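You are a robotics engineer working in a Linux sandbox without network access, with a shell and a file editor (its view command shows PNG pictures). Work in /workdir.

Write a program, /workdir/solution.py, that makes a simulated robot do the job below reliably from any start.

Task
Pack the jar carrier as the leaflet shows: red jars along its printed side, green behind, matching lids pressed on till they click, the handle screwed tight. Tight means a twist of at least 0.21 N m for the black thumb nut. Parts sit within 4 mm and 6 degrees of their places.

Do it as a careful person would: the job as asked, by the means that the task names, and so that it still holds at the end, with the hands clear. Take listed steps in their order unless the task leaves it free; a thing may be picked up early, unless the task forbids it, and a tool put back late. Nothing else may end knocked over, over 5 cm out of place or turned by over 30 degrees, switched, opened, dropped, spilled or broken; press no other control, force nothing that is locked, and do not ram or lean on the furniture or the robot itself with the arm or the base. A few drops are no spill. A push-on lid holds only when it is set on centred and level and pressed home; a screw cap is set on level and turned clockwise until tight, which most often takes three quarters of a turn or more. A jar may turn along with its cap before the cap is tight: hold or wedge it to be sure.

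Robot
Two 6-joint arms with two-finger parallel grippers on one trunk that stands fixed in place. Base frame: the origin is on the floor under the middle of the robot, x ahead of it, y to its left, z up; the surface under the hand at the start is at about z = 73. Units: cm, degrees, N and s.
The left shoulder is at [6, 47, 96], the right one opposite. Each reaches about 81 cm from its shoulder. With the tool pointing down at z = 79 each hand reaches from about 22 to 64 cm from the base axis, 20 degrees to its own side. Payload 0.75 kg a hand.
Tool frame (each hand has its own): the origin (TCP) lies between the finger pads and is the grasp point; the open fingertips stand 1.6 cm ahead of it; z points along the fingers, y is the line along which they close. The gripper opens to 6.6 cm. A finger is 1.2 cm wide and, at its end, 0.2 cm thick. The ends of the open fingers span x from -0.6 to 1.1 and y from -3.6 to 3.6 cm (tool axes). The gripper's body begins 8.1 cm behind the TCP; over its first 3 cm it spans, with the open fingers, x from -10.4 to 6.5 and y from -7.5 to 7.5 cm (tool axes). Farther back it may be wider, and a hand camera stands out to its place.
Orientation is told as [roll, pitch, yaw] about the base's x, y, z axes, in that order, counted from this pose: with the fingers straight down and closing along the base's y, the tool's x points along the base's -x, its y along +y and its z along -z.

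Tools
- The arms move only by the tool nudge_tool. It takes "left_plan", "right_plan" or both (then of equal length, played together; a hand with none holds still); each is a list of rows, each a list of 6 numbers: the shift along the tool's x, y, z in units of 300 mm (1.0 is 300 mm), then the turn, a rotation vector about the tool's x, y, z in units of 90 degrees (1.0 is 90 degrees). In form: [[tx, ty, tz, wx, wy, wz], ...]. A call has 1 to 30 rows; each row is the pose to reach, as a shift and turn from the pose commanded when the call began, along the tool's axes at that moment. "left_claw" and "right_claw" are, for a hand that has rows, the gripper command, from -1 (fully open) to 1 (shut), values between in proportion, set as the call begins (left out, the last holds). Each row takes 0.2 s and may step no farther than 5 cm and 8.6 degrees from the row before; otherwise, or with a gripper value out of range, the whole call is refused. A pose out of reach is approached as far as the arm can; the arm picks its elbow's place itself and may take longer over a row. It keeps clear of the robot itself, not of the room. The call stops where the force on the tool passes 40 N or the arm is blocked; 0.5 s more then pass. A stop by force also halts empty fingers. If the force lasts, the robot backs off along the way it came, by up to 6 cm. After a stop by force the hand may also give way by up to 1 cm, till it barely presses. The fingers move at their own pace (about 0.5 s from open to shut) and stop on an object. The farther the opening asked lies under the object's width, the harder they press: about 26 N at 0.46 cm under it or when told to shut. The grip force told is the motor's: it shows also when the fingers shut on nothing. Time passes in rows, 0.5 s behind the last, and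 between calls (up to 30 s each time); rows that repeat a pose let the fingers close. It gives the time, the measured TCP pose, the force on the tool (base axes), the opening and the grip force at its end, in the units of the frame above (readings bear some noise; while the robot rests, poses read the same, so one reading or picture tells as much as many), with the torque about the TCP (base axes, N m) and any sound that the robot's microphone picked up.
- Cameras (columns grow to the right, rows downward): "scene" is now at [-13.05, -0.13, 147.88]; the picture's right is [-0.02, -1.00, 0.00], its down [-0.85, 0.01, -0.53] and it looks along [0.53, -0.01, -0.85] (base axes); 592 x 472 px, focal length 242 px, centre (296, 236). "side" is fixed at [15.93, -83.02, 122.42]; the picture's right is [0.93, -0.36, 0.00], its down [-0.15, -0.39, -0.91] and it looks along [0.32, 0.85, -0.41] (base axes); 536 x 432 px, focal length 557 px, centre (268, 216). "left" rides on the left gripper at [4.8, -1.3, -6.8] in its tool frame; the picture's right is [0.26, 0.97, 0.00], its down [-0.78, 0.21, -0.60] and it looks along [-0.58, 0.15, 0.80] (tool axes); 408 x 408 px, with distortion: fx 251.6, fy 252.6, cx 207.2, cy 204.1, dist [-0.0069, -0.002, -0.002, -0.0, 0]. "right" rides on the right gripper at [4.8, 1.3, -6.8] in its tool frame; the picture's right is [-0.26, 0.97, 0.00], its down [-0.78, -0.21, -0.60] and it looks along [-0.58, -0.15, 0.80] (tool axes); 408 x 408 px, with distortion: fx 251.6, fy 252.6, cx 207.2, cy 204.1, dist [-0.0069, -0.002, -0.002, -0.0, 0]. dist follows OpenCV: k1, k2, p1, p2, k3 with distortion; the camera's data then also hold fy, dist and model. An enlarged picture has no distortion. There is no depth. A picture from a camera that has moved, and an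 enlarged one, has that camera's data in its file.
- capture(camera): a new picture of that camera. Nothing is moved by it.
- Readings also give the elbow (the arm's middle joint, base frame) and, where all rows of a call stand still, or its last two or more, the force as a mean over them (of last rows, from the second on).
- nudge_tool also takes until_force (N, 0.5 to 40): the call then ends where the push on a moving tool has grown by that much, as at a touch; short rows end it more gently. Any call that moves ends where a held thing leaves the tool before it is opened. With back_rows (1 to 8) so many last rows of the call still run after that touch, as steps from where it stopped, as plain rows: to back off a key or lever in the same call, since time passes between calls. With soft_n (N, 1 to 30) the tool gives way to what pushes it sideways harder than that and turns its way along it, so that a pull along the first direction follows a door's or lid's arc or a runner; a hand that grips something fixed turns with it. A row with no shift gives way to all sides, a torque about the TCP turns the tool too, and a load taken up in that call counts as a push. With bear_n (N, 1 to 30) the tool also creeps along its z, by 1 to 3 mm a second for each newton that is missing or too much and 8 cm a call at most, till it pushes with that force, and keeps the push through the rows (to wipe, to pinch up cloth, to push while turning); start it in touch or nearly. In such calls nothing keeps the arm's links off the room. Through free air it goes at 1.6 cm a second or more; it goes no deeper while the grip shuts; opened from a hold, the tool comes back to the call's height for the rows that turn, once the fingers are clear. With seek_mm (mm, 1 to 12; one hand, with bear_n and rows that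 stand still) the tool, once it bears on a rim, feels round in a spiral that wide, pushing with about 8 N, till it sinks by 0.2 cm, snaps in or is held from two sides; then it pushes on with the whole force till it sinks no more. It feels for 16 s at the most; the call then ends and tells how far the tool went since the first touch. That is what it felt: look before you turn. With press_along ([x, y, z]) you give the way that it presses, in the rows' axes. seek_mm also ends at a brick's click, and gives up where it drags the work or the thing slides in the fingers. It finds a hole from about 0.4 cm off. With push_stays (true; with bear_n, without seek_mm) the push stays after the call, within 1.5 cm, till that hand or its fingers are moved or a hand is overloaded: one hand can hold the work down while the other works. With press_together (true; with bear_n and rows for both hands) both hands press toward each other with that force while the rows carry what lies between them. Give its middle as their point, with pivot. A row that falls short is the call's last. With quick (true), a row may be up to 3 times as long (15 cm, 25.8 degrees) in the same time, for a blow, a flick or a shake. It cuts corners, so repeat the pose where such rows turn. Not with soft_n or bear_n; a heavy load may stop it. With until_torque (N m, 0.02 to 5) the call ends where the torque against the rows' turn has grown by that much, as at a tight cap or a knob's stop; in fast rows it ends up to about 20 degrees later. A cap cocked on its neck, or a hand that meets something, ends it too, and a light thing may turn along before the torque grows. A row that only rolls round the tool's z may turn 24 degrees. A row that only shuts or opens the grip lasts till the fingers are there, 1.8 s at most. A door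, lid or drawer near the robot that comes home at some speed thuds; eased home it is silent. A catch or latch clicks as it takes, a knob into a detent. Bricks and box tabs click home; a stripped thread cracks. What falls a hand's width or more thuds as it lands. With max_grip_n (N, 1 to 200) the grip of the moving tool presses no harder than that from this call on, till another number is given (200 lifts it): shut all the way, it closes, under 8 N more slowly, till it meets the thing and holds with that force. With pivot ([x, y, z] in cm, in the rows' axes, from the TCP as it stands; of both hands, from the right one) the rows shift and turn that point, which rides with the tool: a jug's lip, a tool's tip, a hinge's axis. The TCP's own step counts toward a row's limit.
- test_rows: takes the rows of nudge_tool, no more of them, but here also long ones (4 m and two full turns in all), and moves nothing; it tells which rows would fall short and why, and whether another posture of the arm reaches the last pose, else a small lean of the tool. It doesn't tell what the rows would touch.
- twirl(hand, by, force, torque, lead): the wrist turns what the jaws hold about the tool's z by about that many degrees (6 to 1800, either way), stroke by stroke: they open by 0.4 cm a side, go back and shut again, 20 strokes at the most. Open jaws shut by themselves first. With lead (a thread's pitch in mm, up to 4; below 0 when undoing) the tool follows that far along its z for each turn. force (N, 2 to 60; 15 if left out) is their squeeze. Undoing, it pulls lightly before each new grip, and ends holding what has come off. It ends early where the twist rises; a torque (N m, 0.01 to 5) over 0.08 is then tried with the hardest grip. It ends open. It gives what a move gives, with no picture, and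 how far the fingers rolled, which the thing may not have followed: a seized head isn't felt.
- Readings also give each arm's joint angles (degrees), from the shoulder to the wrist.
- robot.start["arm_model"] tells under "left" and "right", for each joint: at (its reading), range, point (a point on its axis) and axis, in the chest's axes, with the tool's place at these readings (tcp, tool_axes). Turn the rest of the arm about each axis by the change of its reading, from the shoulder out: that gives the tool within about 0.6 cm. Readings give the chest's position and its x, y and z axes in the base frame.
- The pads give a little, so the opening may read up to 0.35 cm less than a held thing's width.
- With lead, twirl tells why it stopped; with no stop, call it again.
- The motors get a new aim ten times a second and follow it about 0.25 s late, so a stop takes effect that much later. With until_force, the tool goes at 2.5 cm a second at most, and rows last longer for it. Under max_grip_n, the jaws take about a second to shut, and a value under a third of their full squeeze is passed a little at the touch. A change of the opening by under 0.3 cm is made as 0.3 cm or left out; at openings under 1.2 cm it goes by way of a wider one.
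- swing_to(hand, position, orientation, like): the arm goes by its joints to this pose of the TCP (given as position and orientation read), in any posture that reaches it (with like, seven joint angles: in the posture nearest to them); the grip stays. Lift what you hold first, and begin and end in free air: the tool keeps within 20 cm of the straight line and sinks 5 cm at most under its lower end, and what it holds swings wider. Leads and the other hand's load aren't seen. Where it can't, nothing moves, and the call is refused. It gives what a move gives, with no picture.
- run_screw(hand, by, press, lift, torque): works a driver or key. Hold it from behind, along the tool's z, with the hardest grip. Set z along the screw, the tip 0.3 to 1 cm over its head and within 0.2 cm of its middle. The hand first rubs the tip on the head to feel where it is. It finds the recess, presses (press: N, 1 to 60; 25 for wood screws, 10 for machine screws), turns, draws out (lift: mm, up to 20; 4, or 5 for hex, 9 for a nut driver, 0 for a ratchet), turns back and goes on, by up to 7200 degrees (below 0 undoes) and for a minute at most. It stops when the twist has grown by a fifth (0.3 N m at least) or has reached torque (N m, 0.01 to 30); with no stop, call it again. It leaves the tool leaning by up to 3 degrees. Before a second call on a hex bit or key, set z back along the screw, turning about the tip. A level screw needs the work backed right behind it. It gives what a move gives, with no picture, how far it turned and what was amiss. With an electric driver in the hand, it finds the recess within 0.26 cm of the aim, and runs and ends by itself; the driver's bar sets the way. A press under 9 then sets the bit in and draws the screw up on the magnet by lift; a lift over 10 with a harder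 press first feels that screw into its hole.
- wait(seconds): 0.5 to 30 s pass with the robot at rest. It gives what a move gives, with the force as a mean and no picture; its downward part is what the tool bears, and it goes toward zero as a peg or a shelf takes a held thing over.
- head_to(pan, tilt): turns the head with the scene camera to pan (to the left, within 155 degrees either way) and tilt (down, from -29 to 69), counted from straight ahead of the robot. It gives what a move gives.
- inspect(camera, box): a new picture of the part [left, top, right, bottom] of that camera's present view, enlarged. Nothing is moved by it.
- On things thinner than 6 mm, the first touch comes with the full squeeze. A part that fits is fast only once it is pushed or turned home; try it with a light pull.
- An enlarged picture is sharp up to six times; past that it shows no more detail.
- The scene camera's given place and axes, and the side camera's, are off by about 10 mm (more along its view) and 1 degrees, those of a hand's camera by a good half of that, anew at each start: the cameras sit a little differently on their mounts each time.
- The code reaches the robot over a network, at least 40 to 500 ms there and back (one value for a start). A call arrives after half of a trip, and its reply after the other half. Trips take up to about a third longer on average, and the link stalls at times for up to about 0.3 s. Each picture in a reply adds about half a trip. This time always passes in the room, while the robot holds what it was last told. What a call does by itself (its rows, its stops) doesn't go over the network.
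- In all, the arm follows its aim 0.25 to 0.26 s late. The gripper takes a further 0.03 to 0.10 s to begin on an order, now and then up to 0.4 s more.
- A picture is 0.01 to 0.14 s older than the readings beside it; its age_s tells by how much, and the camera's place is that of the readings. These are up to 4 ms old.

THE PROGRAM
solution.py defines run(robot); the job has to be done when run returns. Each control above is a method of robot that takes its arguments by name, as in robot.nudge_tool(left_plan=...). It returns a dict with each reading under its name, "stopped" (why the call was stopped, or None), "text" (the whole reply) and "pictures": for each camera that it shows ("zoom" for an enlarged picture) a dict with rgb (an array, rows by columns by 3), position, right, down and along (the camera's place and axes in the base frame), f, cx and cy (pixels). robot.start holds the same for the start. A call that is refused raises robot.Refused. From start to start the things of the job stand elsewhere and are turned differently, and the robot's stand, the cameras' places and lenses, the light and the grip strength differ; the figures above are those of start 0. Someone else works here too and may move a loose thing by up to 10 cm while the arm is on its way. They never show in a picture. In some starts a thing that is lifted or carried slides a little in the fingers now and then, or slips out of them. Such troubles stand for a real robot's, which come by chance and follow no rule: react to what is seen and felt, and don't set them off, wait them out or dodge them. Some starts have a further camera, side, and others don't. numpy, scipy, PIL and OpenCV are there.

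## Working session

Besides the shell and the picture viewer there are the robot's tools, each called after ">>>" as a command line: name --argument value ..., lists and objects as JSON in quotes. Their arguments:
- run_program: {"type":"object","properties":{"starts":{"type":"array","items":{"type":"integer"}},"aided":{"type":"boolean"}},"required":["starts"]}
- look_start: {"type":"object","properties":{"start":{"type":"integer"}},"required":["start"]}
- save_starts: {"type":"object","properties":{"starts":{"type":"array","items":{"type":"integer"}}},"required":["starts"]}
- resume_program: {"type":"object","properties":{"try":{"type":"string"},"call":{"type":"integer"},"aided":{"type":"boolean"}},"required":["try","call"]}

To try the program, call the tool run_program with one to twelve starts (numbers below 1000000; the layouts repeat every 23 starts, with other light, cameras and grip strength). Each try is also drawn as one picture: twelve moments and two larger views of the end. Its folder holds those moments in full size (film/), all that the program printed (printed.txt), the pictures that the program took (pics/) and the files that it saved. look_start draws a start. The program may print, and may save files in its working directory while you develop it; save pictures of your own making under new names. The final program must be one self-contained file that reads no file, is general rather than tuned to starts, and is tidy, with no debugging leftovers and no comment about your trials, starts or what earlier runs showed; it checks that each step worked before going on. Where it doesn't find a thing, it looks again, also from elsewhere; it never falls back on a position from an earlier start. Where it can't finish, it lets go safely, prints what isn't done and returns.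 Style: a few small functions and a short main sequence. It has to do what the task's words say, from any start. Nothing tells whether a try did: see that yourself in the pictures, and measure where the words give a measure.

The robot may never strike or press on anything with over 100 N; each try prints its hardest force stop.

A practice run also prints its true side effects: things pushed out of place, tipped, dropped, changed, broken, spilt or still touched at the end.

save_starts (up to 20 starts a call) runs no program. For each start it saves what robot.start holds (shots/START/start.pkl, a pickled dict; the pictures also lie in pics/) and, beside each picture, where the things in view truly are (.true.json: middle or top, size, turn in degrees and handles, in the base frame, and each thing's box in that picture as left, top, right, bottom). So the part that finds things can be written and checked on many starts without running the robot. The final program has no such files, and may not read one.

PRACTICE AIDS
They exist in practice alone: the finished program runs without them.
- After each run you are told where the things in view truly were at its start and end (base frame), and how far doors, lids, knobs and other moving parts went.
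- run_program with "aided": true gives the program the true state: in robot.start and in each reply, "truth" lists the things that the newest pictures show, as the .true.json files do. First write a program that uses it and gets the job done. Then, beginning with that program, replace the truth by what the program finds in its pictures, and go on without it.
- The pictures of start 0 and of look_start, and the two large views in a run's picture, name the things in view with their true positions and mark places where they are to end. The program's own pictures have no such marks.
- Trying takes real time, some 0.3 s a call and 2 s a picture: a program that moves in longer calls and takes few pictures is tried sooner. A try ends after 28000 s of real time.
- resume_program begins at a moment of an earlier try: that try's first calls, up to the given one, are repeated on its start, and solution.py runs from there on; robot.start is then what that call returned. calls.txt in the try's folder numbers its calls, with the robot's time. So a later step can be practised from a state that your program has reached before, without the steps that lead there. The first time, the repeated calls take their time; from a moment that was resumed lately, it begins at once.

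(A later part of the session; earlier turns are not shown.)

```bash
cd /workdir && ls && wc -l src/*.py dev/*.py && cat dev/build.sh && cat src/a_geometry.py src/b_shapes.py
```

```text
__pycache__
dev
pics
runs
shots
solution.py
src
start0
   116 src/a_geometry.py
   177 src/b_shapes.py
   290 src/c_vision.py
   353 src/d_world.py
   250 src/e_planning.py
   120 src/f_arm.py
   261 src/g_job.py
    28 dev/base0.py
    37 dev/base1.py
    68 dev/calib0.py
    62 dev/calib1.py
    70 dev/finger.py
    33 dev/kin0.py
    25 dev/layouts.py
     3 dev/lib.py
    14 dev/mont.py
    30 dev/t_detect.py
    19 dev/t_ground.py
    15 dev/t_hand.py
    20 dev/t_plan.py
    23 dev/t_plan0.py
     9 dev/t_survey.py
    68 dev/tools.py
    93 dev/vis0.py
    15 dev/x_sysid.py
   102 dev/z_debug.py
  2301 total
#!/bin/bash
# build.sh [final] | build.sh [RESUME-path step [stop [extra file]]]
cd /workdir
if [ "$1" = final ]; then cat src/[a-y]_*.py > solution.py; else
 { cat src/[a-y]_*.py; if [ -n "$1" ] && [ "$1" != - ]; then echo "RESUME=('/workdir/runs/$1/state$2.pkl',$2)"; else echo "RESUME=None"; fi; echo "STOP=${3:-99}"; cat dev/z_debug.py; [ -n "$4" ] && cat $4; } > solution.py; fi
python3 -m py_compile solution.py && wc -l solution.py
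"""Packs the jar carrier as its leaflet shows. Lengths are in cm, angles in degrees."""
import contextlib
import functools
import itertools
from collections import namedtuple

import cv2
import numpy as np
from scipy.spatial import ConvexHull
from scipy.spatial.transform import Rotation

TABLE = 73.0
SIDE = {"left": 1, "right": -1}
inv = np.linalg.inv
norm = np.linalg.norm


# ---------------------------------------------------------------- frames

def frame(position=(0, 0, 0), rotation=np.eye(3)):
    pose = np.eye(4)
    pose[:3, 3], pose[:3, :3] = position, rotation
    return pose


def shift(x=0.0, y=0.0, z=0.0):
    return frame((x, y, z))


def turn(axis, angle):
    i, j = {"x": (1, 2), "y": (2, 0), "z": (0, 1)}[axis]
    c, s = np.cos(np.radians(angle)), np.sin(np.radians(angle))
    pose = np.eye(4)
    pose[[i, i, j, j], [i, j, i, j]] = c, -s, s, c
    return pose


def standing(x, y, yaw=0.0, z=TABLE):
    return shift(x, y, z) @ turn("z", yaw)


def yaw_of(pose):
    return np.degrees(np.arctan2(pose[1, 0], pose[0, 0]))


def tilt_of(pose):
    return np.degrees(np.arccos(np.clip(pose[2, 2], -1, 1)))


def twist(vector):
    """The pose for a shift and a rotation vector in radians."""
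    return frame(vector[:3], cv2.Rodrigues(np.asarray(vector[3:], float))[0])


def untwist(pose):
    return np.r_[pose[:3, 3], Rotation.from_matrix(pose[:3, :3]).as_rotvec()]


def adjoint(pose):
    """Carries a small twist from the axes of `pose` into those of its parent."""
    rotation, matrix = pose[:3, :3], np.zeros((6, 6))
    matrix[:3, :3] = matrix[3:, 3:] = rotation
    matrix[:3, 3:] = np.cross(pose[:3, 3], rotation.T).T
    return matrix


def apply(pose, points):
    """Moves points by one pose, or by each of a stack of poses."""
    moved = np.asarray(points) @ np.swapaxes(pose[..., :3, :3], -1, -2)
    return moved + (pose[:3, 3] if pose.ndim == 2 else pose[..., None, :3, 3])


def spread(cm, degrees):
    """The covariance of a small twist with these deviations along and about the axes."""
    return np.diag(np.r_[np.broadcast_to(cm, 3), np.radians(np.broadcast_to(degrees, 3))] ** 2)


# ---------------------------------------------------------------- arm kinematics

UPPER_ARM, FOREARM, WRIST = 30.594, 30.0, 20.0
JOINT_AXES = "zyyxyx"
LINKS = (0, UPPER_ARM, FOREARM, 0, 0, WRIST)
DOWN = turn("y", 180)


def shoulder(hand):
    return np.array([6.0, 47.0 * SIDE[hand], 96.0])


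def tool_at(position, orientation):
    return frame(position, Rotation.from_euler("xyz", orientation, degrees=True).as_matrix()) @ DOWN


def joint_frames(hand, joints):
    """The frame of each joint, and last that of the tool."""
    pose, frames = frame(shoulder(hand)), []
    for axis, angle, link in zip(JOINT_AXES, joints, LINKS):
        frames.append(pose @ turn(axis, angle))
        pose = frames[-1] @ shift(link)
    return frames + [pose @ turn("y", 90)]


def wrist_reach(hand, tool):
    """From the shoulder to the wrist's centre, for one tool pose or a stack of them."""
    return tool[..., :3, 3] - WRIST * tool[..., :3, 2] - shoulder(hand)


def joints_for(hand, tool):
    wrist = wrist_reach(hand, tool)
    length = norm(wrist)
    elbow = np.arccos(np.clip((length ** 2 - UPPER_ARM ** 2 - FOREARM ** 2) / (2 * UPPER_ARM * FOREARM), -1, 1))
    lift = np.arcsin(wrist[2] / length) + np.arctan2(FOREARM * np.sin(elbow), UPPER_ARM + FOREARM * np.cos(elbow))
    arm = np.degrees([np.arctan2(wrist[1], wrist[0]), -lift, elbow])
    rest = turn("y", -arm[1] - arm[2]) @ turn("z", -arm[0]) @ tool @ turn("y", -90)
    return np.r_[arm, Rotation.from_matrix(rest[:3, :3]).as_euler("XYX", degrees=True)]


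# ---------------------------------------------------------------- shapes

def ring(radius, z, count, x=0.0, y=0.0):
    """Points round a level circle, each with its tangent."""
    angle = np.arange(count) * 2 * np.pi / count
    c, s = np.cos(angle), np.sin(angle)
    return np.c_[x + radius * c, y + radius * s, z + 0 * c, -s, c, 0 * c]


def line(start, end, step=0.5):
    """Points along a straight edge, each with its tangent."""
    start, along = np.array(start, float), np.subtract(end, start)
    count = max(2, int(norm(along) / step))
    share = (np.arange(count)[:, None] + 0.5) / count
    return np.c_[start + share * along, np.tile(along / norm(along), (count, 1))]


class Solid:
    """A convex solid. A round one keeps its axis and radius as `tube`."""

    def __init__(self, corners, edges=None, tube=None):
        self.corners, self.edges, self.tube = np.array(corners, float), edges, tube
        self.planes = np.unique(ConvexHull(self.corners).equations.round(5), axis=0)
        self.low, self.high = self.corners.min(0), self.corners.max(0)

    def gaps(self, points):
        """How far the points are from this solid and from the room under it."""
        radius = self.tube[1] if self.tube else 0.0
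        aside = np.maximum(self.low + radius - points, points - self.high + radius)[:, :2].clip(0)
        return np.hypot((norm(aside, axis=1) - radius).clip(0), (points[:, 2] - self.high[2]).clip(0))

    def holds(self, points):
        return (points @ self.planes[:, :3].T + self.planes[:, 3]).max(1) < 0

    def hides(self, eye, points):
        height = points @ self.planes[:, :3].T + self.planes[:, 3] + 0.02
        rate = (eye - points) @ self.planes[:, :3].T
        cut = -height / np.where(np.abs(rate) < 1e-9, 1e-9, rate)
        return np.where(rate < -1e-9, cut, 0).max(1).clip(0) < np.where(rate >= -1e-9, cut, 1).min(1).clip(None, 1)


def block(x, y, z):
    corners = np.array(list(itertools.product(x, y, z)), float)
    pairs = [(i, i | bit) for i in range(8) for bit in (1, 2, 4) if not i & bit]
    return Solid(corners, np.vstack([line(corners[i], corners[j]) for i, j in pairs]))


def rod(radius, z, y=0.0, rims=None):
    corners = np.vstack([ring(radius, level, 16, y=y)[:, :3] for level in z])
    edges = [ring(radius, level, int(12 + 12 * radius), y=y) for level in (z if rims is None else rims)]
    return Solid(corners, np.vstack([np.zeros((0, 6))] + edges), (y, radius, *z))


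def skin(corners, step):
    """Points about a step apart all over the convex hull of these corners."""
    points = []
    for triangle in corners[ConvexHull(corners).simplices]:
        count = int(2 * norm(triangle - np.roll(triangle, 1, 0), axis=1).max() / step) + 1
        shares = [(i, j, count - i - j) for i in range(count + 1) for j in range(count + 1 - i)]
        points.append(np.array(shares) @ triangle / count)
    points = np.vstack([corners] + points)
    return points[np.unique(np.floor(points / step), axis=0, return_index=True)[1]]


class Shape:
    """Solids, the edges that they show, and spots on top where their paint is tested."""

    def __init__(self, solids, paint, spots, marks=()):
        self.solids, self.paint, self.spots = solids, paint, np.array(spots, float)[:, :3]
        self.corners = np.vstack([solid.corners for solid in solids])
        self.height = self.corners[:, 2].max()
        self.round = all(solid.tube for solid in solids)
        edges = [s.edges if s.tube else s.edges[self.creased(s.edges)] for s in solids]
        self.edges = np.vstack(edges + list(marks))
        self.skin = np.vstack([self.corners] + [skin(solid.corners, 0.8) for solid in solids])
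        self.radius = norm(self.corners[:, :2], axis=1).max()

    def rims(self):
        """The edges of blocks that lie on the whole's convex hull, each with the normals of its two faces,
        ordered so that the edge's normal in a picture points outward when the first one faces the camera."""
        hull, rims = ConvexHull(self.corners).equations, []
        for solid in (solid for solid in self.solids if not solid.tube):
            for edge in solid.edges[self.creased(solid.edges)]:
                if (hull[:, :3] @ edge[:3] + hull[:, 3]).max() > -0.01:
                    first, second = solid.planes[np.abs(solid.planes @ np.r_[edge[:3], 1]) < 1e-3, :3]
                    rims.append(np.r_[edge[:3], np.cross(first, second), first, second])
        return np.array(rims)

    def creased(self, edges):
        """False where two blocks meet flush."""
        probes = np.array(list(itertools.product((-0.03, 0.03), repeat=3)))
        filled = sum(np.any([s.holds(edges[:, :3] + probe) for s in self.solids], 0) for probe in probes)
        return filled % 4 != 0

    def outline(self, eye):
        """The edges, with the flanks of round parts as they lie when seen from `eye`."""
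        edges = [self.edges]
        for y, radius, low, high in (solid.tube for solid in self.solids if solid.tube):
            toward = np.arctan2(eye[1] - y, eye[0])
            half = np.arccos(radius / max(np.hypot(eye[0], eye[1] - y), radius))
            for angle in (toward - half, toward + half) if half > 0.2 else ():
                u, v = radius * np.cos(angle), y + radius * np.sin(angle)
                edges.append(line((u, v, low), (u, v, high), 0.35))
        return np.vstack(edges)


FLOOR, WALL_TOP, POST_TOP, STUD_TOP, STUD_Y = 0.8, 4.5, 11.8, 15.0, 10.55
CELL_X, CELL_Y, DIVIDER_HEIGHT, JAR_TOP, LID_SEAT, HANDLE_TOP = 3.3, 6.6, 3.6, 6.8, 5.6, POST_TOP + 1.6


def carrier_shape():
    solids = [block((-7.15, 7.15), (-11.45, 11.45), (0, FLOOR))]
    for s in (-1, 1):
        solids += [block((6.35 * s, 7.15 * s), (-11.45, 11.45), (FLOOR, WALL_TOP)),
                   block((-6.35, 6.35), (9.65 * s, 11.45 * s), (FLOOR, WALL_TOP)),
                   block((-1.1, 1.1), (9.86 * s, 11.45 * s), (WALL_TOP, POST_TOP)),
                   rod(0.38, (POST_TOP, STUD_TOP), y=STUD_Y * s, rims=())]
    return Shape(solids, "wood", [(x, y, 2) for x in (-6, 0, 6) for y in (-10.5, -5, 0, 5, 10.5)])


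def divider_shape(half, notches, notch_z):
    marks = [line((x, y + side, notch_z[0]), (x, y + side, notch_z[1]), 0.3)
             for x in (-0.25, 0.25) for y in notches for side in (-0.3, 0.3)]
    spots = [(0, y, z) for y in np.linspace(1 - half, half - 1, 6) for z in (2.2, 3.2)]
    return Shape([block((-0.25, 0.25), (-half, half), (0, DIVIDER_HEIGHT))], "wood", spots, marks)


RACK_SLOTS = (-3.5, 0.0, 3.5)
SHAPES = {
    "carrier": carrier_shape(),
    "long divider": divider_shape(9.55, (-CELL_X, CELL_X), (1.8, 3.0)),
    "short divider": divider_shape(6.25, (0,), (0.6, 1.8)),
    "rack": Shape([block((-4.75, 4.75), (-5, 5), (0, 1.4))], "wood",
                  [(x, y, 1.4) for x in (-4, -1.7, 1.7, 4) for y in (-4, 0, 4)]),
    "handle": Shape([block((-1.1, 1.1), (-12, 12), (0, 1.6))], "wood", line((0, -12, 1.3), (0, 12, 1.3), 2),
                    [ring(0.47, 1.6, 14, y=y) for y in (-STUD_Y, STUD_Y)]),
    "jar": Shape([rod(2.5, (0.25, 5.55), rims=(0.25, 1.48, 5.06)), rod(2.21, (5.55, 6.6), rims=()),
                  rod(2.03, (6.6, JAR_TOP), rims=(JAR_TOP,))], "pale", ring(1.4, JAR_TOP, 8)),
    "lid": Shape([rod(2.6, (0, 1.4))], "bright", ring(1.8, 1.4, 8)),
    "nut": Shape([rod(1.47, (0.6, 1.8)), rod(0.9, (0, 0.6), rims=(0,))], "black", ring(0.9, 1.8, 8),
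                 [ring(0.36, 1.8, 10)]),
}
RACKED = [(kind, shift(x, 0, 0.6)) for kind, x in zip(("short divider", "short divider", "long divider"), RACK_SLOTS)]
FULL_RACK = Shape(SHAPES["rack"].solids + [block(*(np.sort(apply(place, SHAPES[kind].corners), 0)[[0, -1]].T))
                                           for kind, place in RACKED], "wood",
                  np.vstack([apply(place, SHAPES[kind].spots[1::2]) for kind, place in RACKED]))
LABEL = np.vstack([ring(2.5, z, 20)[:, :3] for z in (1.8, 2.5, 3.3, 4.7)])

TIP, PAD_X = 1.6, 0.15
FINGER = np.array([(0.634, 0, TIP), (0.634, 0.217, TIP), (-0.333, 0.217, TIP), (-0.333, 0, TIP),
                   (2.45, 0.544, -4), (1.768, 2.638, -4), (-1.768, 2.638, -4), (-2.319, 0.544, -4)])


def finger_corners(width, side):
    return (FINGER + (0, width / 2, 0)) * (1, side, 1)


def box_corners(x, y, z):
    return np.array(list(itertools.product(x, y, z)), float)


def gripper_hulls(hand, width):
    """The corners of the gripper's convex parts in the tool's frame, the two fingers first."""
    camera_y = -1.3 * SIDE[hand]
    return [finger_corners(width, -1), finger_corners(width, 1),
            box_corners((-2.6, 2.8), (-width / 2 - 2.7, -width / 2 - 0.5), (-8.1, -4)),
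            box_corners((-2.6, 2.8), (width / 2 + 0.5, width / 2 + 2.7), (-8.1, -4)),
            box_corners((-2.3, 2.3), (-7.6, 7.6), (-11.5, -8.1)),
            box_corners((-3.8, 3.8), (-4, 4), (-11.5, -8.1)),
            box_corners((3.8, 6.6), (camera_y - 1.1, camera_y + 1.1), (-9.4, -6.6)),
            box_corners((-10.5, -2.5), (-2.4, 2.4), (-14, -8.5)),
            box_corners((-3.3, 3.3), (-3.3, 3.3), (-23, -11.5))]


LINK_HULL = box_corners((-4, 33), (-3.7, 3.7), (-3.7, 5))
```

```bash
cd /workdir && cat src/c_vision.py
```

```text
# ---------------------------------------------------------------- what is believed about poses

class Belief:
    """One Gaussian over the small pose errors of all cameras, joints and things."""

    def __init__(self):
        self.mean, self.cov = np.zeros(0), np.zeros((0, 0))

    def new_slot(self):
        self.mean, self.cov = np.pad(self.mean, (0, 6)), np.pad(self.cov, (0, 6))
        return slice(len(self.mean) - 6, len(self.mean))


class Node:
    """A frame that lies at `base` in its parent's frame, give or take an error that is estimated."""

    def __init__(self, belief, parent, base, doubt):
        self.belief, self.slot = belief, belief.new_slot()
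        self.attach(parent, base, doubt)

    def attach(self, parent, base, doubt):
        self.parent, self.base = parent, base
        self.fade(0.0, doubt)

    def put(self, pose, doubt, parent=None):
        self.attach(parent, pose if parent is None else inv(parent.pose) @ pose, doubt)

    def fade(self, keep, doubt):
        """Keeps only that share of what is known of the error, and adds fresh doubt."""
        self.belief.mean[self.slot] *= keep
        self.belief.cov[self.slot] *= keep
        self.belief.cov[:, self.slot] *= keep
        self.belief.cov[self.slot, self.slot] += doubt

    @property
    def local(self):
        return self.base @ twist(self.belief.mean[self.slot])

    @property
    def pose(self):
        return self.local if self.parent is None else self.parent.pose @ self.local

    def chain(self):
        return [self] if self.parent is None else self.parent.chain() + [self]

    def jacobian(self):
        matrix, pose = np.zeros((6, len(self.belief.mean))), np.eye(4)
        for node in self.chain():
            pose = pose @ node.local
            matrix[:, node.slot] = adjoint(pose)
        return matrix

    def relative_jacobian(self, other):
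        """How the errors move this node against the other one, in this node's axes."""
        return adjoint(inv(self.pose)) @ (self.jacobian() - other.jacobian())


IN_HAND = spread((0.25, 0.06, 0.25), (0.8, 4, 0.8))


class Thing(Node):
    """A part of the job. `holder` is the hand that holds it, if one does."""

    def __init__(self, belief, kind):
        super().__init__(belief, None, np.eye(4), np.zeros((6, 6)))
        self.kind, self.shape = kind, SHAPES[kind]
        self.redness, self.lost, self.packed, self.holder = 0.0, False, False, None

    @property
    def colour(self):
        return "" if self.kind not in ("jar", "lid") else "red" if self.redness > 0 else "green"

    def __repr__(self):
        return f"{self.colour} {self.kind}".strip()

    def play(self):
        """How the thing may shift unseen, in the fingers or on what it stands on."""
        if self.holder:
            carry = adjoint(inv(self.local))
            return carry @ IN_HAND @ carry.T
        return on_table(0.25, 0 if self.shape.round else 1.2)

    def loosen(self):
        self.fade(1.0, self.play() / 9)

    def hold(self, hand, local):
        self.holder, self.base = hand, local
        self.attach(hand.tool, local, np.zeros((6, 6)))
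        self.fade(0.0, self.play() / 4)

    def set_down(self, parent):
        """Takes the thing to be standing level where it is let go."""
        pose, self.holder = self.pose, None
        self.put(standing(*pose[:2, 3], yaw_of(pose), pose[2, 3] if parent else TABLE), self.play(), parent)
        if parent:
            self.fade(1.0, spread((0, 0, 0.15), (1, 1, 0)))


def on_table(cm, degrees):
    return spread((cm, cm, 0.01), (0.02, 0.02, degrees))


# ---------------------------------------------------------------- pictures

def ramp(value, low, high):
    return np.clip((value - low) / (high - low), 0, 1)


def thinned(rows, count):
    return rows[np.linspace(0, len(rows) - 1, min(count, len(rows))).astype(int)]


def camera_pose(picture):
    axes = np.array([picture["right"], picture["down"], picture["along"]]).T
    return frame(picture["position"], Rotation.from_matrix(axes).as_matrix())


class View:
    """An undistorted picture. `free` is false where the robot or the picture's border is in the way."""

    def __init__(self, picture, camera):
        self.camera, self.f, self.rgb = camera, picture["f"], picture["rgb"]
        self.centre = np.array([picture["cx"], picture["cy"]]) - 0.5
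        if "dist" in picture:
            lens, ideal = (np.array([[self.f, 0, self.centre[0]], [0, fy, self.centre[1]], [0, 0, 1]])
                           for fy in (picture["fy"], self.f))
            maps = cv2.initUndistortRectifyMap(lens, np.array(picture["dist"]), None, ideal,
                                               self.rgb.shape[1::-1], cv2.CV_32FC1)
            self.rgb = cv2.remap(self.rgb, *maps, cv2.INTER_CUBIC, borderMode=cv2.BORDER_REPLICATE)
        self.image = np.log(cv2.GaussianBlur(self.rgb.astype(np.float32), (0, 0), 0.6) + 25)
        self.free = np.pad(np.ones(np.subtract(self.rgb.shape[:2], 8), bool), 4)
        self.ridges, self.paints = None, None

    def pixels(self, seen):
        """Projects points that are given in the camera's frame."""
        return self.f * seen[..., :2] / np.maximum(seen[..., 2:], 0.01) + self.centre

    def project(self, points):
        return self.pixels(apply(inv(self.camera.pose), points))

    def at(self, layer, pixels):
        index = np.rint(pixels).astype(int)
        return layer[index[..., 1].clip(0, layer.shape[0] - 1), index[..., 0].clip(0, layer.shape[1] - 1)]

    def cover(self, hulls, margin):
        """A mask of the convex hulls of these sets of corners, widened by so many cm."""
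        mask = np.zeros(self.free.shape, np.uint8)
        for seen in (apply(inv(self.camera.pose), corners) for corners in hulls):
            if seen[:, 2].min() > 1:
                outline = cv2.convexHull(self.pixels(seen).astype(np.int32))
                cv2.fillConvexPoly(mask, outline, 1)
                cv2.polylines(mask, [outline], True, 1, int(2 * margin * self.f / seen[:, 2].max()) + 1)
        return mask > 0

    def trace(self, relative, edges):
        """Edge points in the camera's frame, and the edges' normals in the picture."""
        seen = apply(relative, edges[:, :3])
        along = edges[:, 3:6] @ np.swapaxes(relative[..., :3, :3], -1, -2)
        tangent = along[..., :2] * seen[..., 2:] - seen[..., :2] * along[..., 2:]
        return seen, tangent[..., ::-1] * (-1, 1) / (norm(tangent, axis=-1, keepdims=True) + 1e-9)

    def nearest_edges(self, pixels, normals, window):
        """How far along each normal the picture shows an edge, and how clearly (0 to 1)."""
        across, along = np.arange(-window - 1.5, window + 1.51, 0.5), np.linspace(-2.5, 2.5, 5)
        strip = (pixels[:, None, None] + normals[:, None, None] * across[:, None, None]
                 + (normals[:, ::-1] * (1, -1))[:, None, None] * along[:, None]).astype(np.float32)
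        profile = cv2.remap(self.image, strip.reshape(len(pixels), -1, 2), None, cv2.INTER_LINEAR,
                            borderMode=cv2.BORDER_REPLICATE).reshape(len(pixels), len(across), 5, 3).mean(2)
        slope = norm(profile[:, 2:] - profile[:, :-2], axis=2)
        before, here, after, across = slope[:, :-2], slope[:, 1:-1], slope[:, 2:], across[2:-2]
        peak = (here >= before) & (here > after) & (here > 0.025)
        merit = peak * np.minimum(here, 0.25) * np.exp(-0.85 * (across / window) ** 2)
        best = np.arange(len(pixels)), merit.argmax(1)
        fraction = (before - after)[best] / np.minimum((before - 2 * here + after)[best], -1e-6)
        return across[best[1]] + 0.25 * fraction.clip(-1, 1), peak[best] * np.minimum(here[best] / 0.08, 1)

    def edge_scores(self, relatives, edges, count=120):
        """How well the edges meet the picture's, for each of many poses in the camera's frame."""
        if self.ridges is None:
            dx, dy = (cv2.Sobel(self.image, cv2.CV_32F, *order) / 8 for order in ((1, 0), (0, 1)))
            total = np.sqrt((dx ** 2 + dy ** 2).sum(2)) + 1e-4
            slopes = (norm(dx * np.cos(a) + dy * np.sin(a), axis=2) for a in np.arange(12) * np.pi / 12)
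            layers = ((np.tanh(slope / 0.1) * (slope / total) ** 8).astype(np.float32) for slope in slopes)
            self.ridges = np.dstack([(cv2.GaussianBlur(layer, (0, 0), 2) - cv2.GaussianBlur(layer, (0, 0), 6))
                                     * self.free for layer in layers])
        edges, scores = thinned(edges, count), []
        for chunk in np.array_split(relatives, len(relatives) // 1500 + 1):
            seen, normals = self.trace(chunk, edges)
            index = np.rint(self.pixels(seen)).astype(int).clip(0, np.subtract(self.free.shape[::-1], 1))
            slant = np.rint(np.arctan2(normals[..., 1], normals[..., 0]) * 12 / np.pi).astype(int) % 12
            scores.append(self.ridges[index[..., 1], index[..., 0], slant].mean(1))
        return np.concatenate(scores)

    def learn_paints(self, bare):
        """Grades every pixel by its colour against the table's, which shows at the pixels `bare`."""
        light = np.log(cv2.GaussianBlur(self.rgb.astype(np.float32), (0, 0), 0.8) + 6)
        red, green, blue = np.moveaxis(light - np.median(self.at(light, bare), axis=0), 2, 0)
        warmth, tint = red - blue, red - green - 0.6 * (green - blue)
        paints = {"red": ramp(red - green, 0.3, 0.5), "warmth": warmth.clip(-0.45, 0.6),
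                  "green": ramp(green - red, 0.35, 0.55) * ramp(green - blue, -0.3, -0.15)}
        grey = ramp(-warmth, 0.05, 0.18) * (1 - paints["green"])
        paints.update(bright=paints["red"] + paints["green"], pale=grey * ramp(green, -0.15, 0.15),
                      black=grey * ramp(-green, -0.1, 0.15))
        paints["table"] = (ramp(-np.abs(tint), -0.16, -0.11) * ramp(-np.abs(warmth), -0.6, -0.5)
                           * (1 - ramp(-warmth, 0.1, 0.2) * ramp(green, 0.2, 0.35)))
        self.paints = paints

    def warm_rims(self, relatives, edges, gap):
        """For each pose, the share of the outline that is warmer in hue inside than outside."""
        warmth, scores = cv2.GaussianBlur(self.paints["warmth"], (0, 0), gap / 2), []
        for chunk in np.array_split(relatives, len(relatives) // 2000 + 1):
            seen, normals = self.trace(chunk, edges)
            facing = [(edges[:, k:k + 3] @ np.swapaxes(chunk[:, :3, :3], 1, 2) * seen).sum(2) < 0 for k in (6, 9)]
            outward = facing[0].astype(int) - facing[1]
            pixels, step = self.pixels(seen), gap * normals * outward[..., None]
            rise = ramp(self.at(warmth, pixels - step) - self.at(warmth, pixels + step), 0.02, 0.09)
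            scores.append((rise * self.at(self.free, pixels)).sum(1) / np.abs(outward).sum(1).clip(1))
        return np.concatenate(scores)


class Sight:
    """Edges of one body that a view should show, and how well it does."""

    def __init__(self, view, node, edges, share=1.0):
        self.view, self.node, self.edges, self.share, self.support = view, node, edges, share, 0.0

    def measure(self, pose, window):
        """The normal equations for a small twist of the body, in its own axes."""
        relative = inv(self.view.camera.pose) @ pose
        seen, normals = self.view.trace(relative, self.edges)
        offsets, clearness = self.view.nearest_edges(self.view.pixels(seen), normals, window)
        self.support = np.mean(np.minimum(2 * clearness, 1) * (np.abs(offsets) < 1.0))
        scale = self.view.f / seen[:, 2:]
        pull = np.c_[normals, -(normals * seen[:, :2]).sum(1) / seen[:, 2]] * scale @ relative[:3, :3]
        rows = np.c_[pull, np.cross(self.edges[:, :3], pull)]
        weighted = rows * (0.8 * clearness / (1 + (offsets / (0.3 * window)) ** 2))[:, None]
        return weighted.T @ rows, weighted.T @ offsets

    def refine(self, pose, doubt, windows=(5, 4, 3, 2, 2)):
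        """Fits this body alone, with the camera as it is believed to be."""
        error = np.zeros(6)
        for window in windows:
            matrix, vector = self.measure(pose @ twist(error), window)
            error = np.linalg.solve(np.eye(6) + doubt @ matrix, doubt @ (vector + matrix @ error))
        self.measure(pose @ twist(error), 2)
        return pose @ twist(error)


MODEL_DOUBT = spread(0.015, 0.1)


def fit_sights(belief, sights, prior, windows):
    """Moves the belief's mean to fit all sights at once. Gives the covariance that results."""
    size = len(prior)
    for window in windows:
        total, pull = np.zeros((size, size)), np.zeros(size)
        for sight in sights:
            matrix, vector = sight.measure(sight.node.pose, window)
            moves = sight.node.relative_jacobian(sight.view.camera)
            soften = moves.T @ inv(np.eye(6) + matrix @ MODEL_DOUBT)
            total += soften @ matrix @ moves
            pull += soften @ vector
        cov = np.linalg.solve(np.eye(size) + belief.cov @ total, belief.cov)
        belief.mean = prior + cov @ (pull + total @ (belief.mean - prior))
    return (cov + cov.T) / 2


def steer(node, other, change):
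    """Changes the belief's mean as little as may be, so that `node` makes this twist against `other`."""
    moves = node.relative_jacobian(other)
    gain = node.belief.cov @ moves.T
    node.belief.mean = node.belief.mean + gain @ np.linalg.solve(moves @ gain + spread(0.02, 0.02), change)


def steps(reach, step):
    count = int(reach / step + 0.5)
    return np.arange(-count, count + 1) * step


def twists_from(vectors):
    poses = np.tile(np.eye(4), (len(vectors), 1, 1))
    poses[:, :3, 3], poses[:, :3, :3] = vectors[:, :3], Rotation.from_rotvec(vectors[:, 3:]).as_matrix()
    return poses


def twists(*axes):
    """The poses for all combinations of values along and about the six axes (cm, degrees)."""
    grid = np.stack(np.meshgrid(*axes, indexing="ij"), -1).reshape(-1, 6)
    return twists_from(np.c_[grid[:, :3], np.radians(grid[:, 3:])])
```

```bash
cd /workdir && cat src/d_world.py
```

```text
# ---------------------------------------------------------------- the things on the table

COUNTS = {"carrier": 1, "jar": 6, "lid": 6, "rack": 1, "long divider": 1, "short divider": 2, "handle": 1, "nut": 2}
LEAST_MERIT = {"carrier": 0.45, "jar": 0.45, "lid": 0.75, "handle": 0.7, "rack": 0.45, "nut": 0.72}
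SLACK = spread(0.08, 0.18)
SCENE_DOUBT = spread((1.2, 1.2, 1.8), 1.0)
GROUND = np.array([[(x, y, TABLE) for y in range(-56, 57)] for x in range(24, 86)], float)
BARE_GUESS = np.array([(x, y, TABLE) for x in range(36, 68) for y in range(-34, 35)], float)


def lasting(before, after):
    """The share of an arm's slack that stays as it is when the tool goes from one pose to another."""
    moved = untwist(inv(before) @ after)
    return np.exp(-norm(moved[:3]) / 25 - norm(moved[3:]) / 1.5)


class Hand:
    """What is believed about one arm: its joints, its tool and its camera."""

    def __init__(self, belief, name, start):
        self.name, self.joints, parent = name, [], None
        for degrees in (1.0, 0.6, 0.6, 2.3, 1.6, 2.8):
            parent = Node(belief, parent, np.eye(4), np.zeros((6, 6)))
            about = [degrees if axis == JOINT_AXES[len(self.joints)] else 0.05 for axis in "xyz"]
            parent.fade(0.0, spread(0.04, about))
            self.joints.append(parent)
        self.tool = Node(belief, parent, shift(WRIST) @ turn("y", 90), SLACK)
        self.read = tool_at(start[name + "_position"], start[name + "_orientation"])
        mount = inv(self.read) @ camera_pose(start["pictures"][name])
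        self.camera = Node(belief, self.tool, mount, spread((0.45, 0.45, 0.7), 0.5))
        self.take(start)

    def take(self, reply):
        self.width = reply[self.name + "_gripper_width"]
        self.follow(tool_at(reply[self.name + "_position"], reply[self.name + "_orientation"]))

    def follow(self, read):
        """Moves the believed arm to where the motors read the tool."""
        keep = lasting(self.read, read)
        self.tool.fade(keep, (1 - keep ** 2) * SLACK)
        self.read, self.angles = read, joints_for(self.name, read)
        for node, axis, angle, link in zip(self.joints, JOINT_AXES, self.angles, (0,) + LINKS):
            node.base = (frame(shoulder(self.name)) if node.parent is None else shift(link)) @ turn(axis, angle)

    def view(self, picture):
        self.follow(camera_pose(picture) @ inv(self.camera.base))
        return View(picture, self.camera)

    def angles_for(self, pose):
        """What the joints will read when the tool truly has this pose."""
        mean, angles = self.tool.belief.mean, joints_for(self.name, pose)
        errors = [twist(mean[node.slot]) for node in self.joints]
        tool = self.tool.base @ twist(lasting(self.tool.pose, pose) * mean[self.tool.slot])
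        for _ in range(3):
            true = frame(shoulder(self.name))
            for error, axis, angle, link in zip(errors, JOINT_AXES, angles, (0,) + LINKS):
                true = true @ shift(link) @ turn(axis, angle) @ error
            angles = joints_for(self.name, pose @ inv(true @ tool) @ joint_frames(self.name, angles)[-1])
        return angles

    def hulls(self, camera):
        """The parts of this arm that may stand in a camera's way."""
        hulls = [apply(self.tool.pose, corners) for corners in gripper_hulls(self.name, self.width)]
        return hulls[:4] if camera is self.camera else hulls + [apply(j.pose, LINK_HULL) for j in self.joints[1:3]]

    def calibrate_mount(self, view):
        """Finds where the camera sits on the gripper from the outline of the empty fingers."""
        edges = []
        for corners in (finger_corners(self.width, side) for side in (-1, 1)):
            edges += [line(corners[i], corners[i] + 0.7 * (corners[i + 4] - corners[i]), 0.15) for i in (1, 3)]
            edges.append(line(corners[0], corners[3], 0.15)[1:-1])
        edges = np.vstack(edges)
        shifts = twists(steps(1.6, 0.08), steps(1.6, 0.08), steps(2.4, 0.24), 0, 0, 0)
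        best = shifts[view.edge_scores(inv(self.camera.local @ shifts), edges, 70).argmax()]
        belief, prior = self.camera.belief, self.camera.belief.mean.copy()
        belief.mean[self.camera.slot] += untwist(best)
        sight = Sight(view, self.tool, edges[view.at(view.free, view.project(apply(self.tool.pose, edges[:, :3])))])
        cov = fit_sights(belief, [sight], prior, (8, 6, 4, 3, 2, 2, 1.5))
        belief.mean, belief.cov = (belief.mean, cov) if sight.support > 0.7 else (prior, belief.cov)
        return sight.support > 0.7


class World:
    """Finds the things in pictures and keeps track of them."""

    def __init__(self, start):
        self.belief, self.things = Belief(), []
        self.scene = Node(self.belief, None, camera_pose(start["pictures"]["scene"]), SCENE_DOUBT)
        self.hands = {name: Hand(self.belief, name, start) for name in SIDE}

    def known(self, kind=None):
        return [thing for thing in self.things if not thing.lost and kind in (None, thing.kind)]

    @property
    def carrier(self):
        return next(thing for thing in self.things if thing.kind == "carrier")

    def mask_robot(self, view):
        for hand in self.hands.values():
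            view.free &= ~view.cover(hand.hulls(view.camera), 0.15 if view.camera is hand.camera else 0.5)

    def explained(self, view, but=None, margin=0.2):
        """A mask of the pixels that known things account for."""
        return view.cover([apply(pose, solid.corners) for shape, pose in self.bodies(but) for solid in shape.solids],
                          margin)

    def paints(self, view):
        if view.paints is None:
            bare = view.project(BARE_GUESS)
            clear = view.at(view.free & ~self.explained(view), bare)
            view.learn_paints(bare[clear] if clear.sum() > 10 else np.argwhere(view.free)[::50, ::-1])
        return view.paints

    def paint(self, view, name, points):
        return view.at(self.paints(view)[name], view.project(points))

    def visible(self, view, points, others):
        """Which of these points the camera sees past the (shape, pose) pairs."""
        camera = view.camera.pose
        seen = apply(inv(camera), points)
        shown = view.at(view.free, view.pixels(seen)) & (seen[:, 2] > 2) & (points[:, 2] > TABLE - 0.1)
        for shape, pose in others:
            local, eye = apply(inv(pose), points[shown]), apply(inv(pose), camera[:3, 3])
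            rays = (local - eye) / norm(local - eye, axis=1, keepdims=True)
            if shown.any() and norm(np.cross(rays, eye), axis=1).min() < norm(shape.corners, axis=1).max():
                shown[shown] = ~np.any([solid.hides(eye, local) for solid in shape.solids], 0)
        return shown

    def bodies(self, but=None):
        return [(thing.shape, thing.pose) for thing in self.known() if thing is not but]

    def sight(self, view, node, shape, pose, others):
        """The edges that the view should show of a shape at this pose, or None if they are too few."""
        edges = shape.outline(apply(inv(pose), view.camera.pose[:3, 3]))
        shown = self.visible(view, apply(pose, edges[:, :3]), others + [(shape, pose)])
        return Sight(view, node, edges[shown], shown.mean()) if shown.sum() >= 14 else None

    def sights(self, view):
        bodies = dict(zip(self.known(), self.bodies()))
        sights = (self.sight(view, thing, *body, [b for t, b in bodies.items() if t is not thing])
                  for thing, body in bodies.items())
        return [sight for sight in sights if sight]

    def aim(self, view):
        """Searches a hand camera's pose, where that is too uncertain for edges to be matched at once."""
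        sights = [s for s in self.sights(view) if not s.node.holder] if view.camera is not self.scene else []
        if not sights:
            return False
        camera, moves = view.camera.pose, view.camera.relative_jacobian(self.carrier)
        edges = np.vstack([np.c_[apply(s.node.pose, s.edges[:, :3]), s.edges[:, 3:] @ s.node.pose[:3, :3].T]
                           for s in sights])
        points, doubt = thinned(edges[:, :3], 50), moves @ self.belief.cov @ moves.T + spread(0.01, 0.01)
        flow = [view.pixels(apply(inv(camera @ twist(1e-4 * axis)), points)) - view.project(points) for axis in np.eye(6)]
        flow = np.reshape(flow, (6, -1)) / 1e-4
        stiffness = flow @ flow.T / len(points)
        blur = np.sqrt(np.trace(stiffness @ doubt))
        if blur < 1.5:
            return False
        random, best = np.random.default_rng(0), np.zeros((1, 6))
        for pixels, count in ((np.inf, int(min(12000, 500 * blur))), (5, 3000), (3, 2000), (2, 1500), (1, 1000)):
            scatter = 1.5 * inv(inv(doubt) + 6 * stiffness / pixels ** 2)
            tries = np.resize(best, (count, 6)) + random.multivariate_normal(np.zeros(6), scatter, count)
            tries = np.vstack([best, tries])
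            best = tries[np.argsort(-view.edge_scores(inv(camera @ twists_from(tries)), edges, 300))[:int(count / 60)]]
        steer(view.camera, self.carrier, best[0])
        return True

    def fit(self, views):
        """Fits the belief's mean to these views. Gives the sights, and the share of their edges that are met."""
        prior = self.belief.mean.copy()
        if any([self.aim(view) for view in views]):
            fit_sights(self.belief, [s for view in views for s in self.sights(view)], prior, (5, 4))
        sights = [s for view in views for s in self.sights(view)]
        fit_sights(self.belief, sights, prior, (5, 4, 3, 2))
        return sights, sum(s.support * len(s.edges) for s in sights) / max(1, sum(len(s.edges) for s in sights))

    def update(self, views):
        """Takes in what these views show. Gives the support for each thing that they should show well."""
        belief, tries, tool = self.belief, [], views[0].camera.parent
        prior, cov = belief.mean.copy(), belief.cov.copy()
        for extra in (0, 1, 9) if tool else (0,):
            belief.mean, belief.cov = prior.copy(), cov.copy()
            if extra:
                tool.fade(1.0, extra * spread(0.3, 0.7))
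            sights, met = self.fit(views)
            tries.append((met - 0.03 * extra ** 0.5, sights, belief.mean, belief.cov))
            if met > 0.72:
                break
        met, sights, belief.mean, belief.cov = max(tries, key=lambda attempt: attempt[0])
        good = [s for s in sights if s.support > 0.5 and met > 0.45]
        belief.cov = fit_sights(belief, good, prior, (2, 2))
        support = {}
        for sight in sights:
            if sight in good:
                self.note_colour(sight.view, sight.node)
            if sight.share > 0.2:
                support[sight.node] = max(support.get(sight.node, 0), sight.support)
        return support

    def note_colour(self, view, thing):
        if thing.kind in ("jar", "lid"):
            points = apply(thing.pose, LABEL if thing.kind == "jar" else thing.shape.spots)
            points = points[self.visible(view, points, self.bodies())]
            thing.redness += np.sum(self.paint(view, "red", points) - self.paint(view, "green", points))

    def overlaps(self, shape, poses, but):
        """Which of these poses put the shape where a known thing is."""
        spots = apply(poses, shape.spots)[..., :2]
        taken = np.zeros(len(poses), bool)
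        for other, pose in self.bodies(but):
            if other is not SHAPES["rack"] or shape.round:
                planes = ConvexHull(apply(pose, other.corners)[:, :2]).equations
                taken |= ((spots @ planes[:, :2].T + planes[:, 2]).max(-1) < 0.1).any(1)
        return taken

    def best_fits(self, view, shape, poses, edges, doubt, apart, tries, thing=None):
        """The best fits, as (support, pose), of a shape among these poses, tried so many cm apart."""
        poses = poses[np.argsort(-view.edge_scores(inv(view.camera.pose) @ poses, edges))[:3000]]
        fits, others = [], self.bodies(thing)
        while len(poses) and tries:
            sight = self.sight(view, None, shape, poses[0], others)
            if sight and sight.share > 0.12:
                pose = sight.refine(poses[0], doubt)
                fits.append((sight.support, pose))
            ends = apply(poses, shape.corners[[0, -1]])
            poses, tries = poses[norm(ends - ends[0], axis=2).max(1) > apart], tries - 1
        return sorted(fits, key=lambda fit: -fit[0])

    def refind(self, views, thing):
        """Searches near the believed pose of a thing that fits poorly. Tells whether it found a better one."""
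        sights = [self.sight(view, thing, thing.shape, thing.pose, self.bodies(thing)) for view in views]
        sight = max(filter(None, sights), key=lambda s: len(s.edges) * s.view.f ** 0.5, default=None)
        if sight is None:
            return False
        sight.measure(thing.pose, 2)
        if thing.holder:
            tool = thing.holder.tool.pose
            poses = tool @ twists(steps(1.5, 0.15), 0, steps(2.0, 0.15), 0, steps(36, 2), 0) @ thing.local
        else:
            yaws = 0 if thing.shape.round else steps(6, 1)
            poses = thing.pose @ twists(steps(1.8, 0.15), steps(1.8, 0.15), 0, 0, 0, yaws)
        fits = self.best_fits(sight.view, thing.shape, poses, sight.edges, thing.play(), 0.45, 6, thing)
        if not fits or fits[0][0] < max(sight.support + 0.08, 0.55):
            return False
        thing.put(fits[0][1], thing.play() * (1 if thing.parent else 25), thing.parent)
        return True

    def track(self, views, things):
        """Updates the belief, and searches again for those of the things that fit poorly."""
        support = self.update(views)
        moved = [thing for thing in things if support.get(thing, 1) < 0.75 and self.refind(views, thing)]
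        return self.update(views) if moved else support

    def likely_poses(self, view, shape):
        """Poses all over the table where the shape's paint shows and no known thing stands."""
        step, paints = 0.35 if shape.round else 0.9, self.paints(view)
        scale = view.f / norm(view.camera.pose[:3, 3] - (50, 0, TABLE))
        grid = twists(np.arange(28, 80, step), np.arange(-48, 48, step), TABLE, 0, 0, 0)
        pixels = view.project(grid[:, :3, 3])
        grid = grid[view.at(view.free, pixels) & (view.at(cv2.blur(paints["table"], (int(9 * scale),) * 2), pixels) > 0.1)]
        if shape.round:
            poses = grid[self.paint(view, shape.paint, apply(grid, shape.spots)).mean(1) > 0.6]
            if shape is SHAPES["jar"]:
                label = view.project(apply(poses, LABEL[LABEL[:, 0] < -1]))
                poses = poses[view.at(np.maximum(paints["bright"], self.explained(view)), label).mean(1) > 0.15]
            return poses[~self.overlaps(shape, poses, None)]
        rims, to_camera = shape.rims(), inv(view.camera.pose)
        grid = grid[~self.overlaps(SHAPES["nut"], grid, None)]
        poses = np.vstack([grid @ turn("z", yaw) for yaw in np.arange(-90, 90, 5)])
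        poses = poses[np.argsort(-view.warm_rims(to_camera @ poses, thinned(rims, 40), 0.7 * scale))[:2000]]
        poses = poses[~self.overlaps(shape, poses, None)][:300]
        poses = (poses[:, None] @ twists((-0.3, 0, 0.3), (-0.3, 0, 0.3), 0, 0, 0, (-1.7, 0, 1.7))).reshape(-1, 4, 4)
        return poses[np.argsort(-view.warm_rims(to_camera @ poses, thinned(rims, 100), 0.3 * scale))[:1500]]

    def stands_out(self, view, shape, pose):
        """From 0 to 1: whether the shape there covers pixels of its own and has bare table around it."""
        hulls, unexplained = [apply(pose, solid.corners) for solid in shape.solids], ~self.explained(view)
        body = view.cover(hulls, 0) & view.free
        halo = view.cover(hulls, 1.0) & ~view.cover(hulls, 0.3) & view.free & unexplained
        if not body.any() or not halo.any():
            return 0.0
        merit = ramp(unexplained[body].mean(), 0.15, 0.4) * ramp(self.paints(view)["table"][halo].mean(), 0, 0.4)
        if shape.round:
            return merit
        return merit * ramp(view.warm_rims(inv(view.camera.pose) @ pose[None], shape.rims(), 2.5)[0], 0.2, 0.7)

    def labelled(self, view, pose):
        """From 0 to 1: whether a jar at this pose would show a label's colours."""
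        points = apply(pose, LABEL)
        points = points[self.visible(view, points, self.bodies() + [(SHAPES["jar"], pose)])]
        return ramp(self.paint(view, "bright", points).mean(), 0, 0.4) if len(points) > 2 else 0.7

    def merit(self, view, shape, support, pose):
        merit = support * self.stands_out(view, shape, pose)
        return merit * (0.5 + 0.5 * self.labelled(view, pose)) if shape is SHAPES["jar"] else merit

    def discover(self, views, kind, count, least):
        """Looks all over the table for things of a kind, and admits the likeliest till there are `count`."""
        shape, found = FULL_RACK if kind == "rack" else SHAPES[kind], []
        doubt, apart = (on_table(0.5, 0), 2) if shape.round else (on_table(0.5, 3), 1)
        while len(self.known(kind)) < count:
            found = [fit for fit in found if not self.overlaps(shape, fit[-1][None], None)[0]]
            if max((self.merit(*fit) for fit in found), default=0) < min(least + 0.2, 0.9):
                found = [(view, shape, *fit) for view in views for fit in self.best_fits(
                    view, shape, self.likely_poses(view, shape), shape.edges, doubt, apart, 2 * count + 8)]
            merit, pose = max(((self.merit(*fit), fit[-1]) for fit in found), key=lambda m: m[0], default=(0, None))
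            if merit < least:
                break
            thing = self.admit(kind, pose, on_table(20, 0 if shape.round else 30))
            for divider, place in RACKED if kind == "rack" else ():
                self.admit(divider, pose @ place, spread((0.05, 0.3, 0.01), (1, 0.05, 0.5)), thing)

    def level_camera(self, halves):
        """Fits the scene camera's height and slant to the clearest round things."""
        for kind in ("jar", "lid"):
            self.discover(halves, kind, 4, 0.3)
        for _ in range(2):
            self.update(halves)
            self.scene.put(self.scene.pose, SCENE_DOUBT)
            for thing in self.known():
                thing.put(thing.pose, on_table(20, 0))
        for thing in self.known():
            thing.lost = True
        for view in halves:
            view.paints = None

    def survey(self, halves, whole, strict=1.0):
        """Finds whatever is missing in enlarged pictures of the table."""
        for kind, least in LEAST_MERIT.items():
            self.discover(halves if SHAPES[kind].round else [whole], kind, COUNTS[kind], least * strict)
        self.track(halves, self.known())

    def map_ground(self, view):
        """Notes how deep each cm of the table's plane lies in bare table (above 0) or in something foreign."""
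        bare = np.maximum(self.paints(view)["table"], self.explained(view, margin=0.5))
        bare = view.at(np.where(view.free, bare, 0.5).astype(np.float32), view.project(GROUND))
        inside = (cv2.blur(bare, (2, 2)) > 0.7).astype(np.uint8)
        self.ground = cv2.distanceTransform(inside, cv2.DIST_L2, 5) - cv2.distanceTransform(1 - inside, cv2.DIST_L2, 5)
        self.front = min(apply(pose, shape.corners)[:, 0].min() for shape, pose in self.bodies()) - 2

    def ground_at(self, points):
        index = np.rint(points[..., :2] - GROUND[0, 0, :2]).astype(int).clip(0, np.subtract(GROUND.shape[:2], 1))
        return self.ground[index[..., 0], index[..., 1]]

    def admit(self, kind, pose, doubt, parent=None):
        lost = [thing for thing in self.things if thing.lost and thing.kind == kind]
        thing = lost[0] if lost else Thing(self.belief, kind)
        self.things += [] if lost else [thing]
        thing.put(pose, doubt, parent)
        thing.lost, thing.packed, thing.holder, thing.redness = False, False, None, 0.0
        return thing
```

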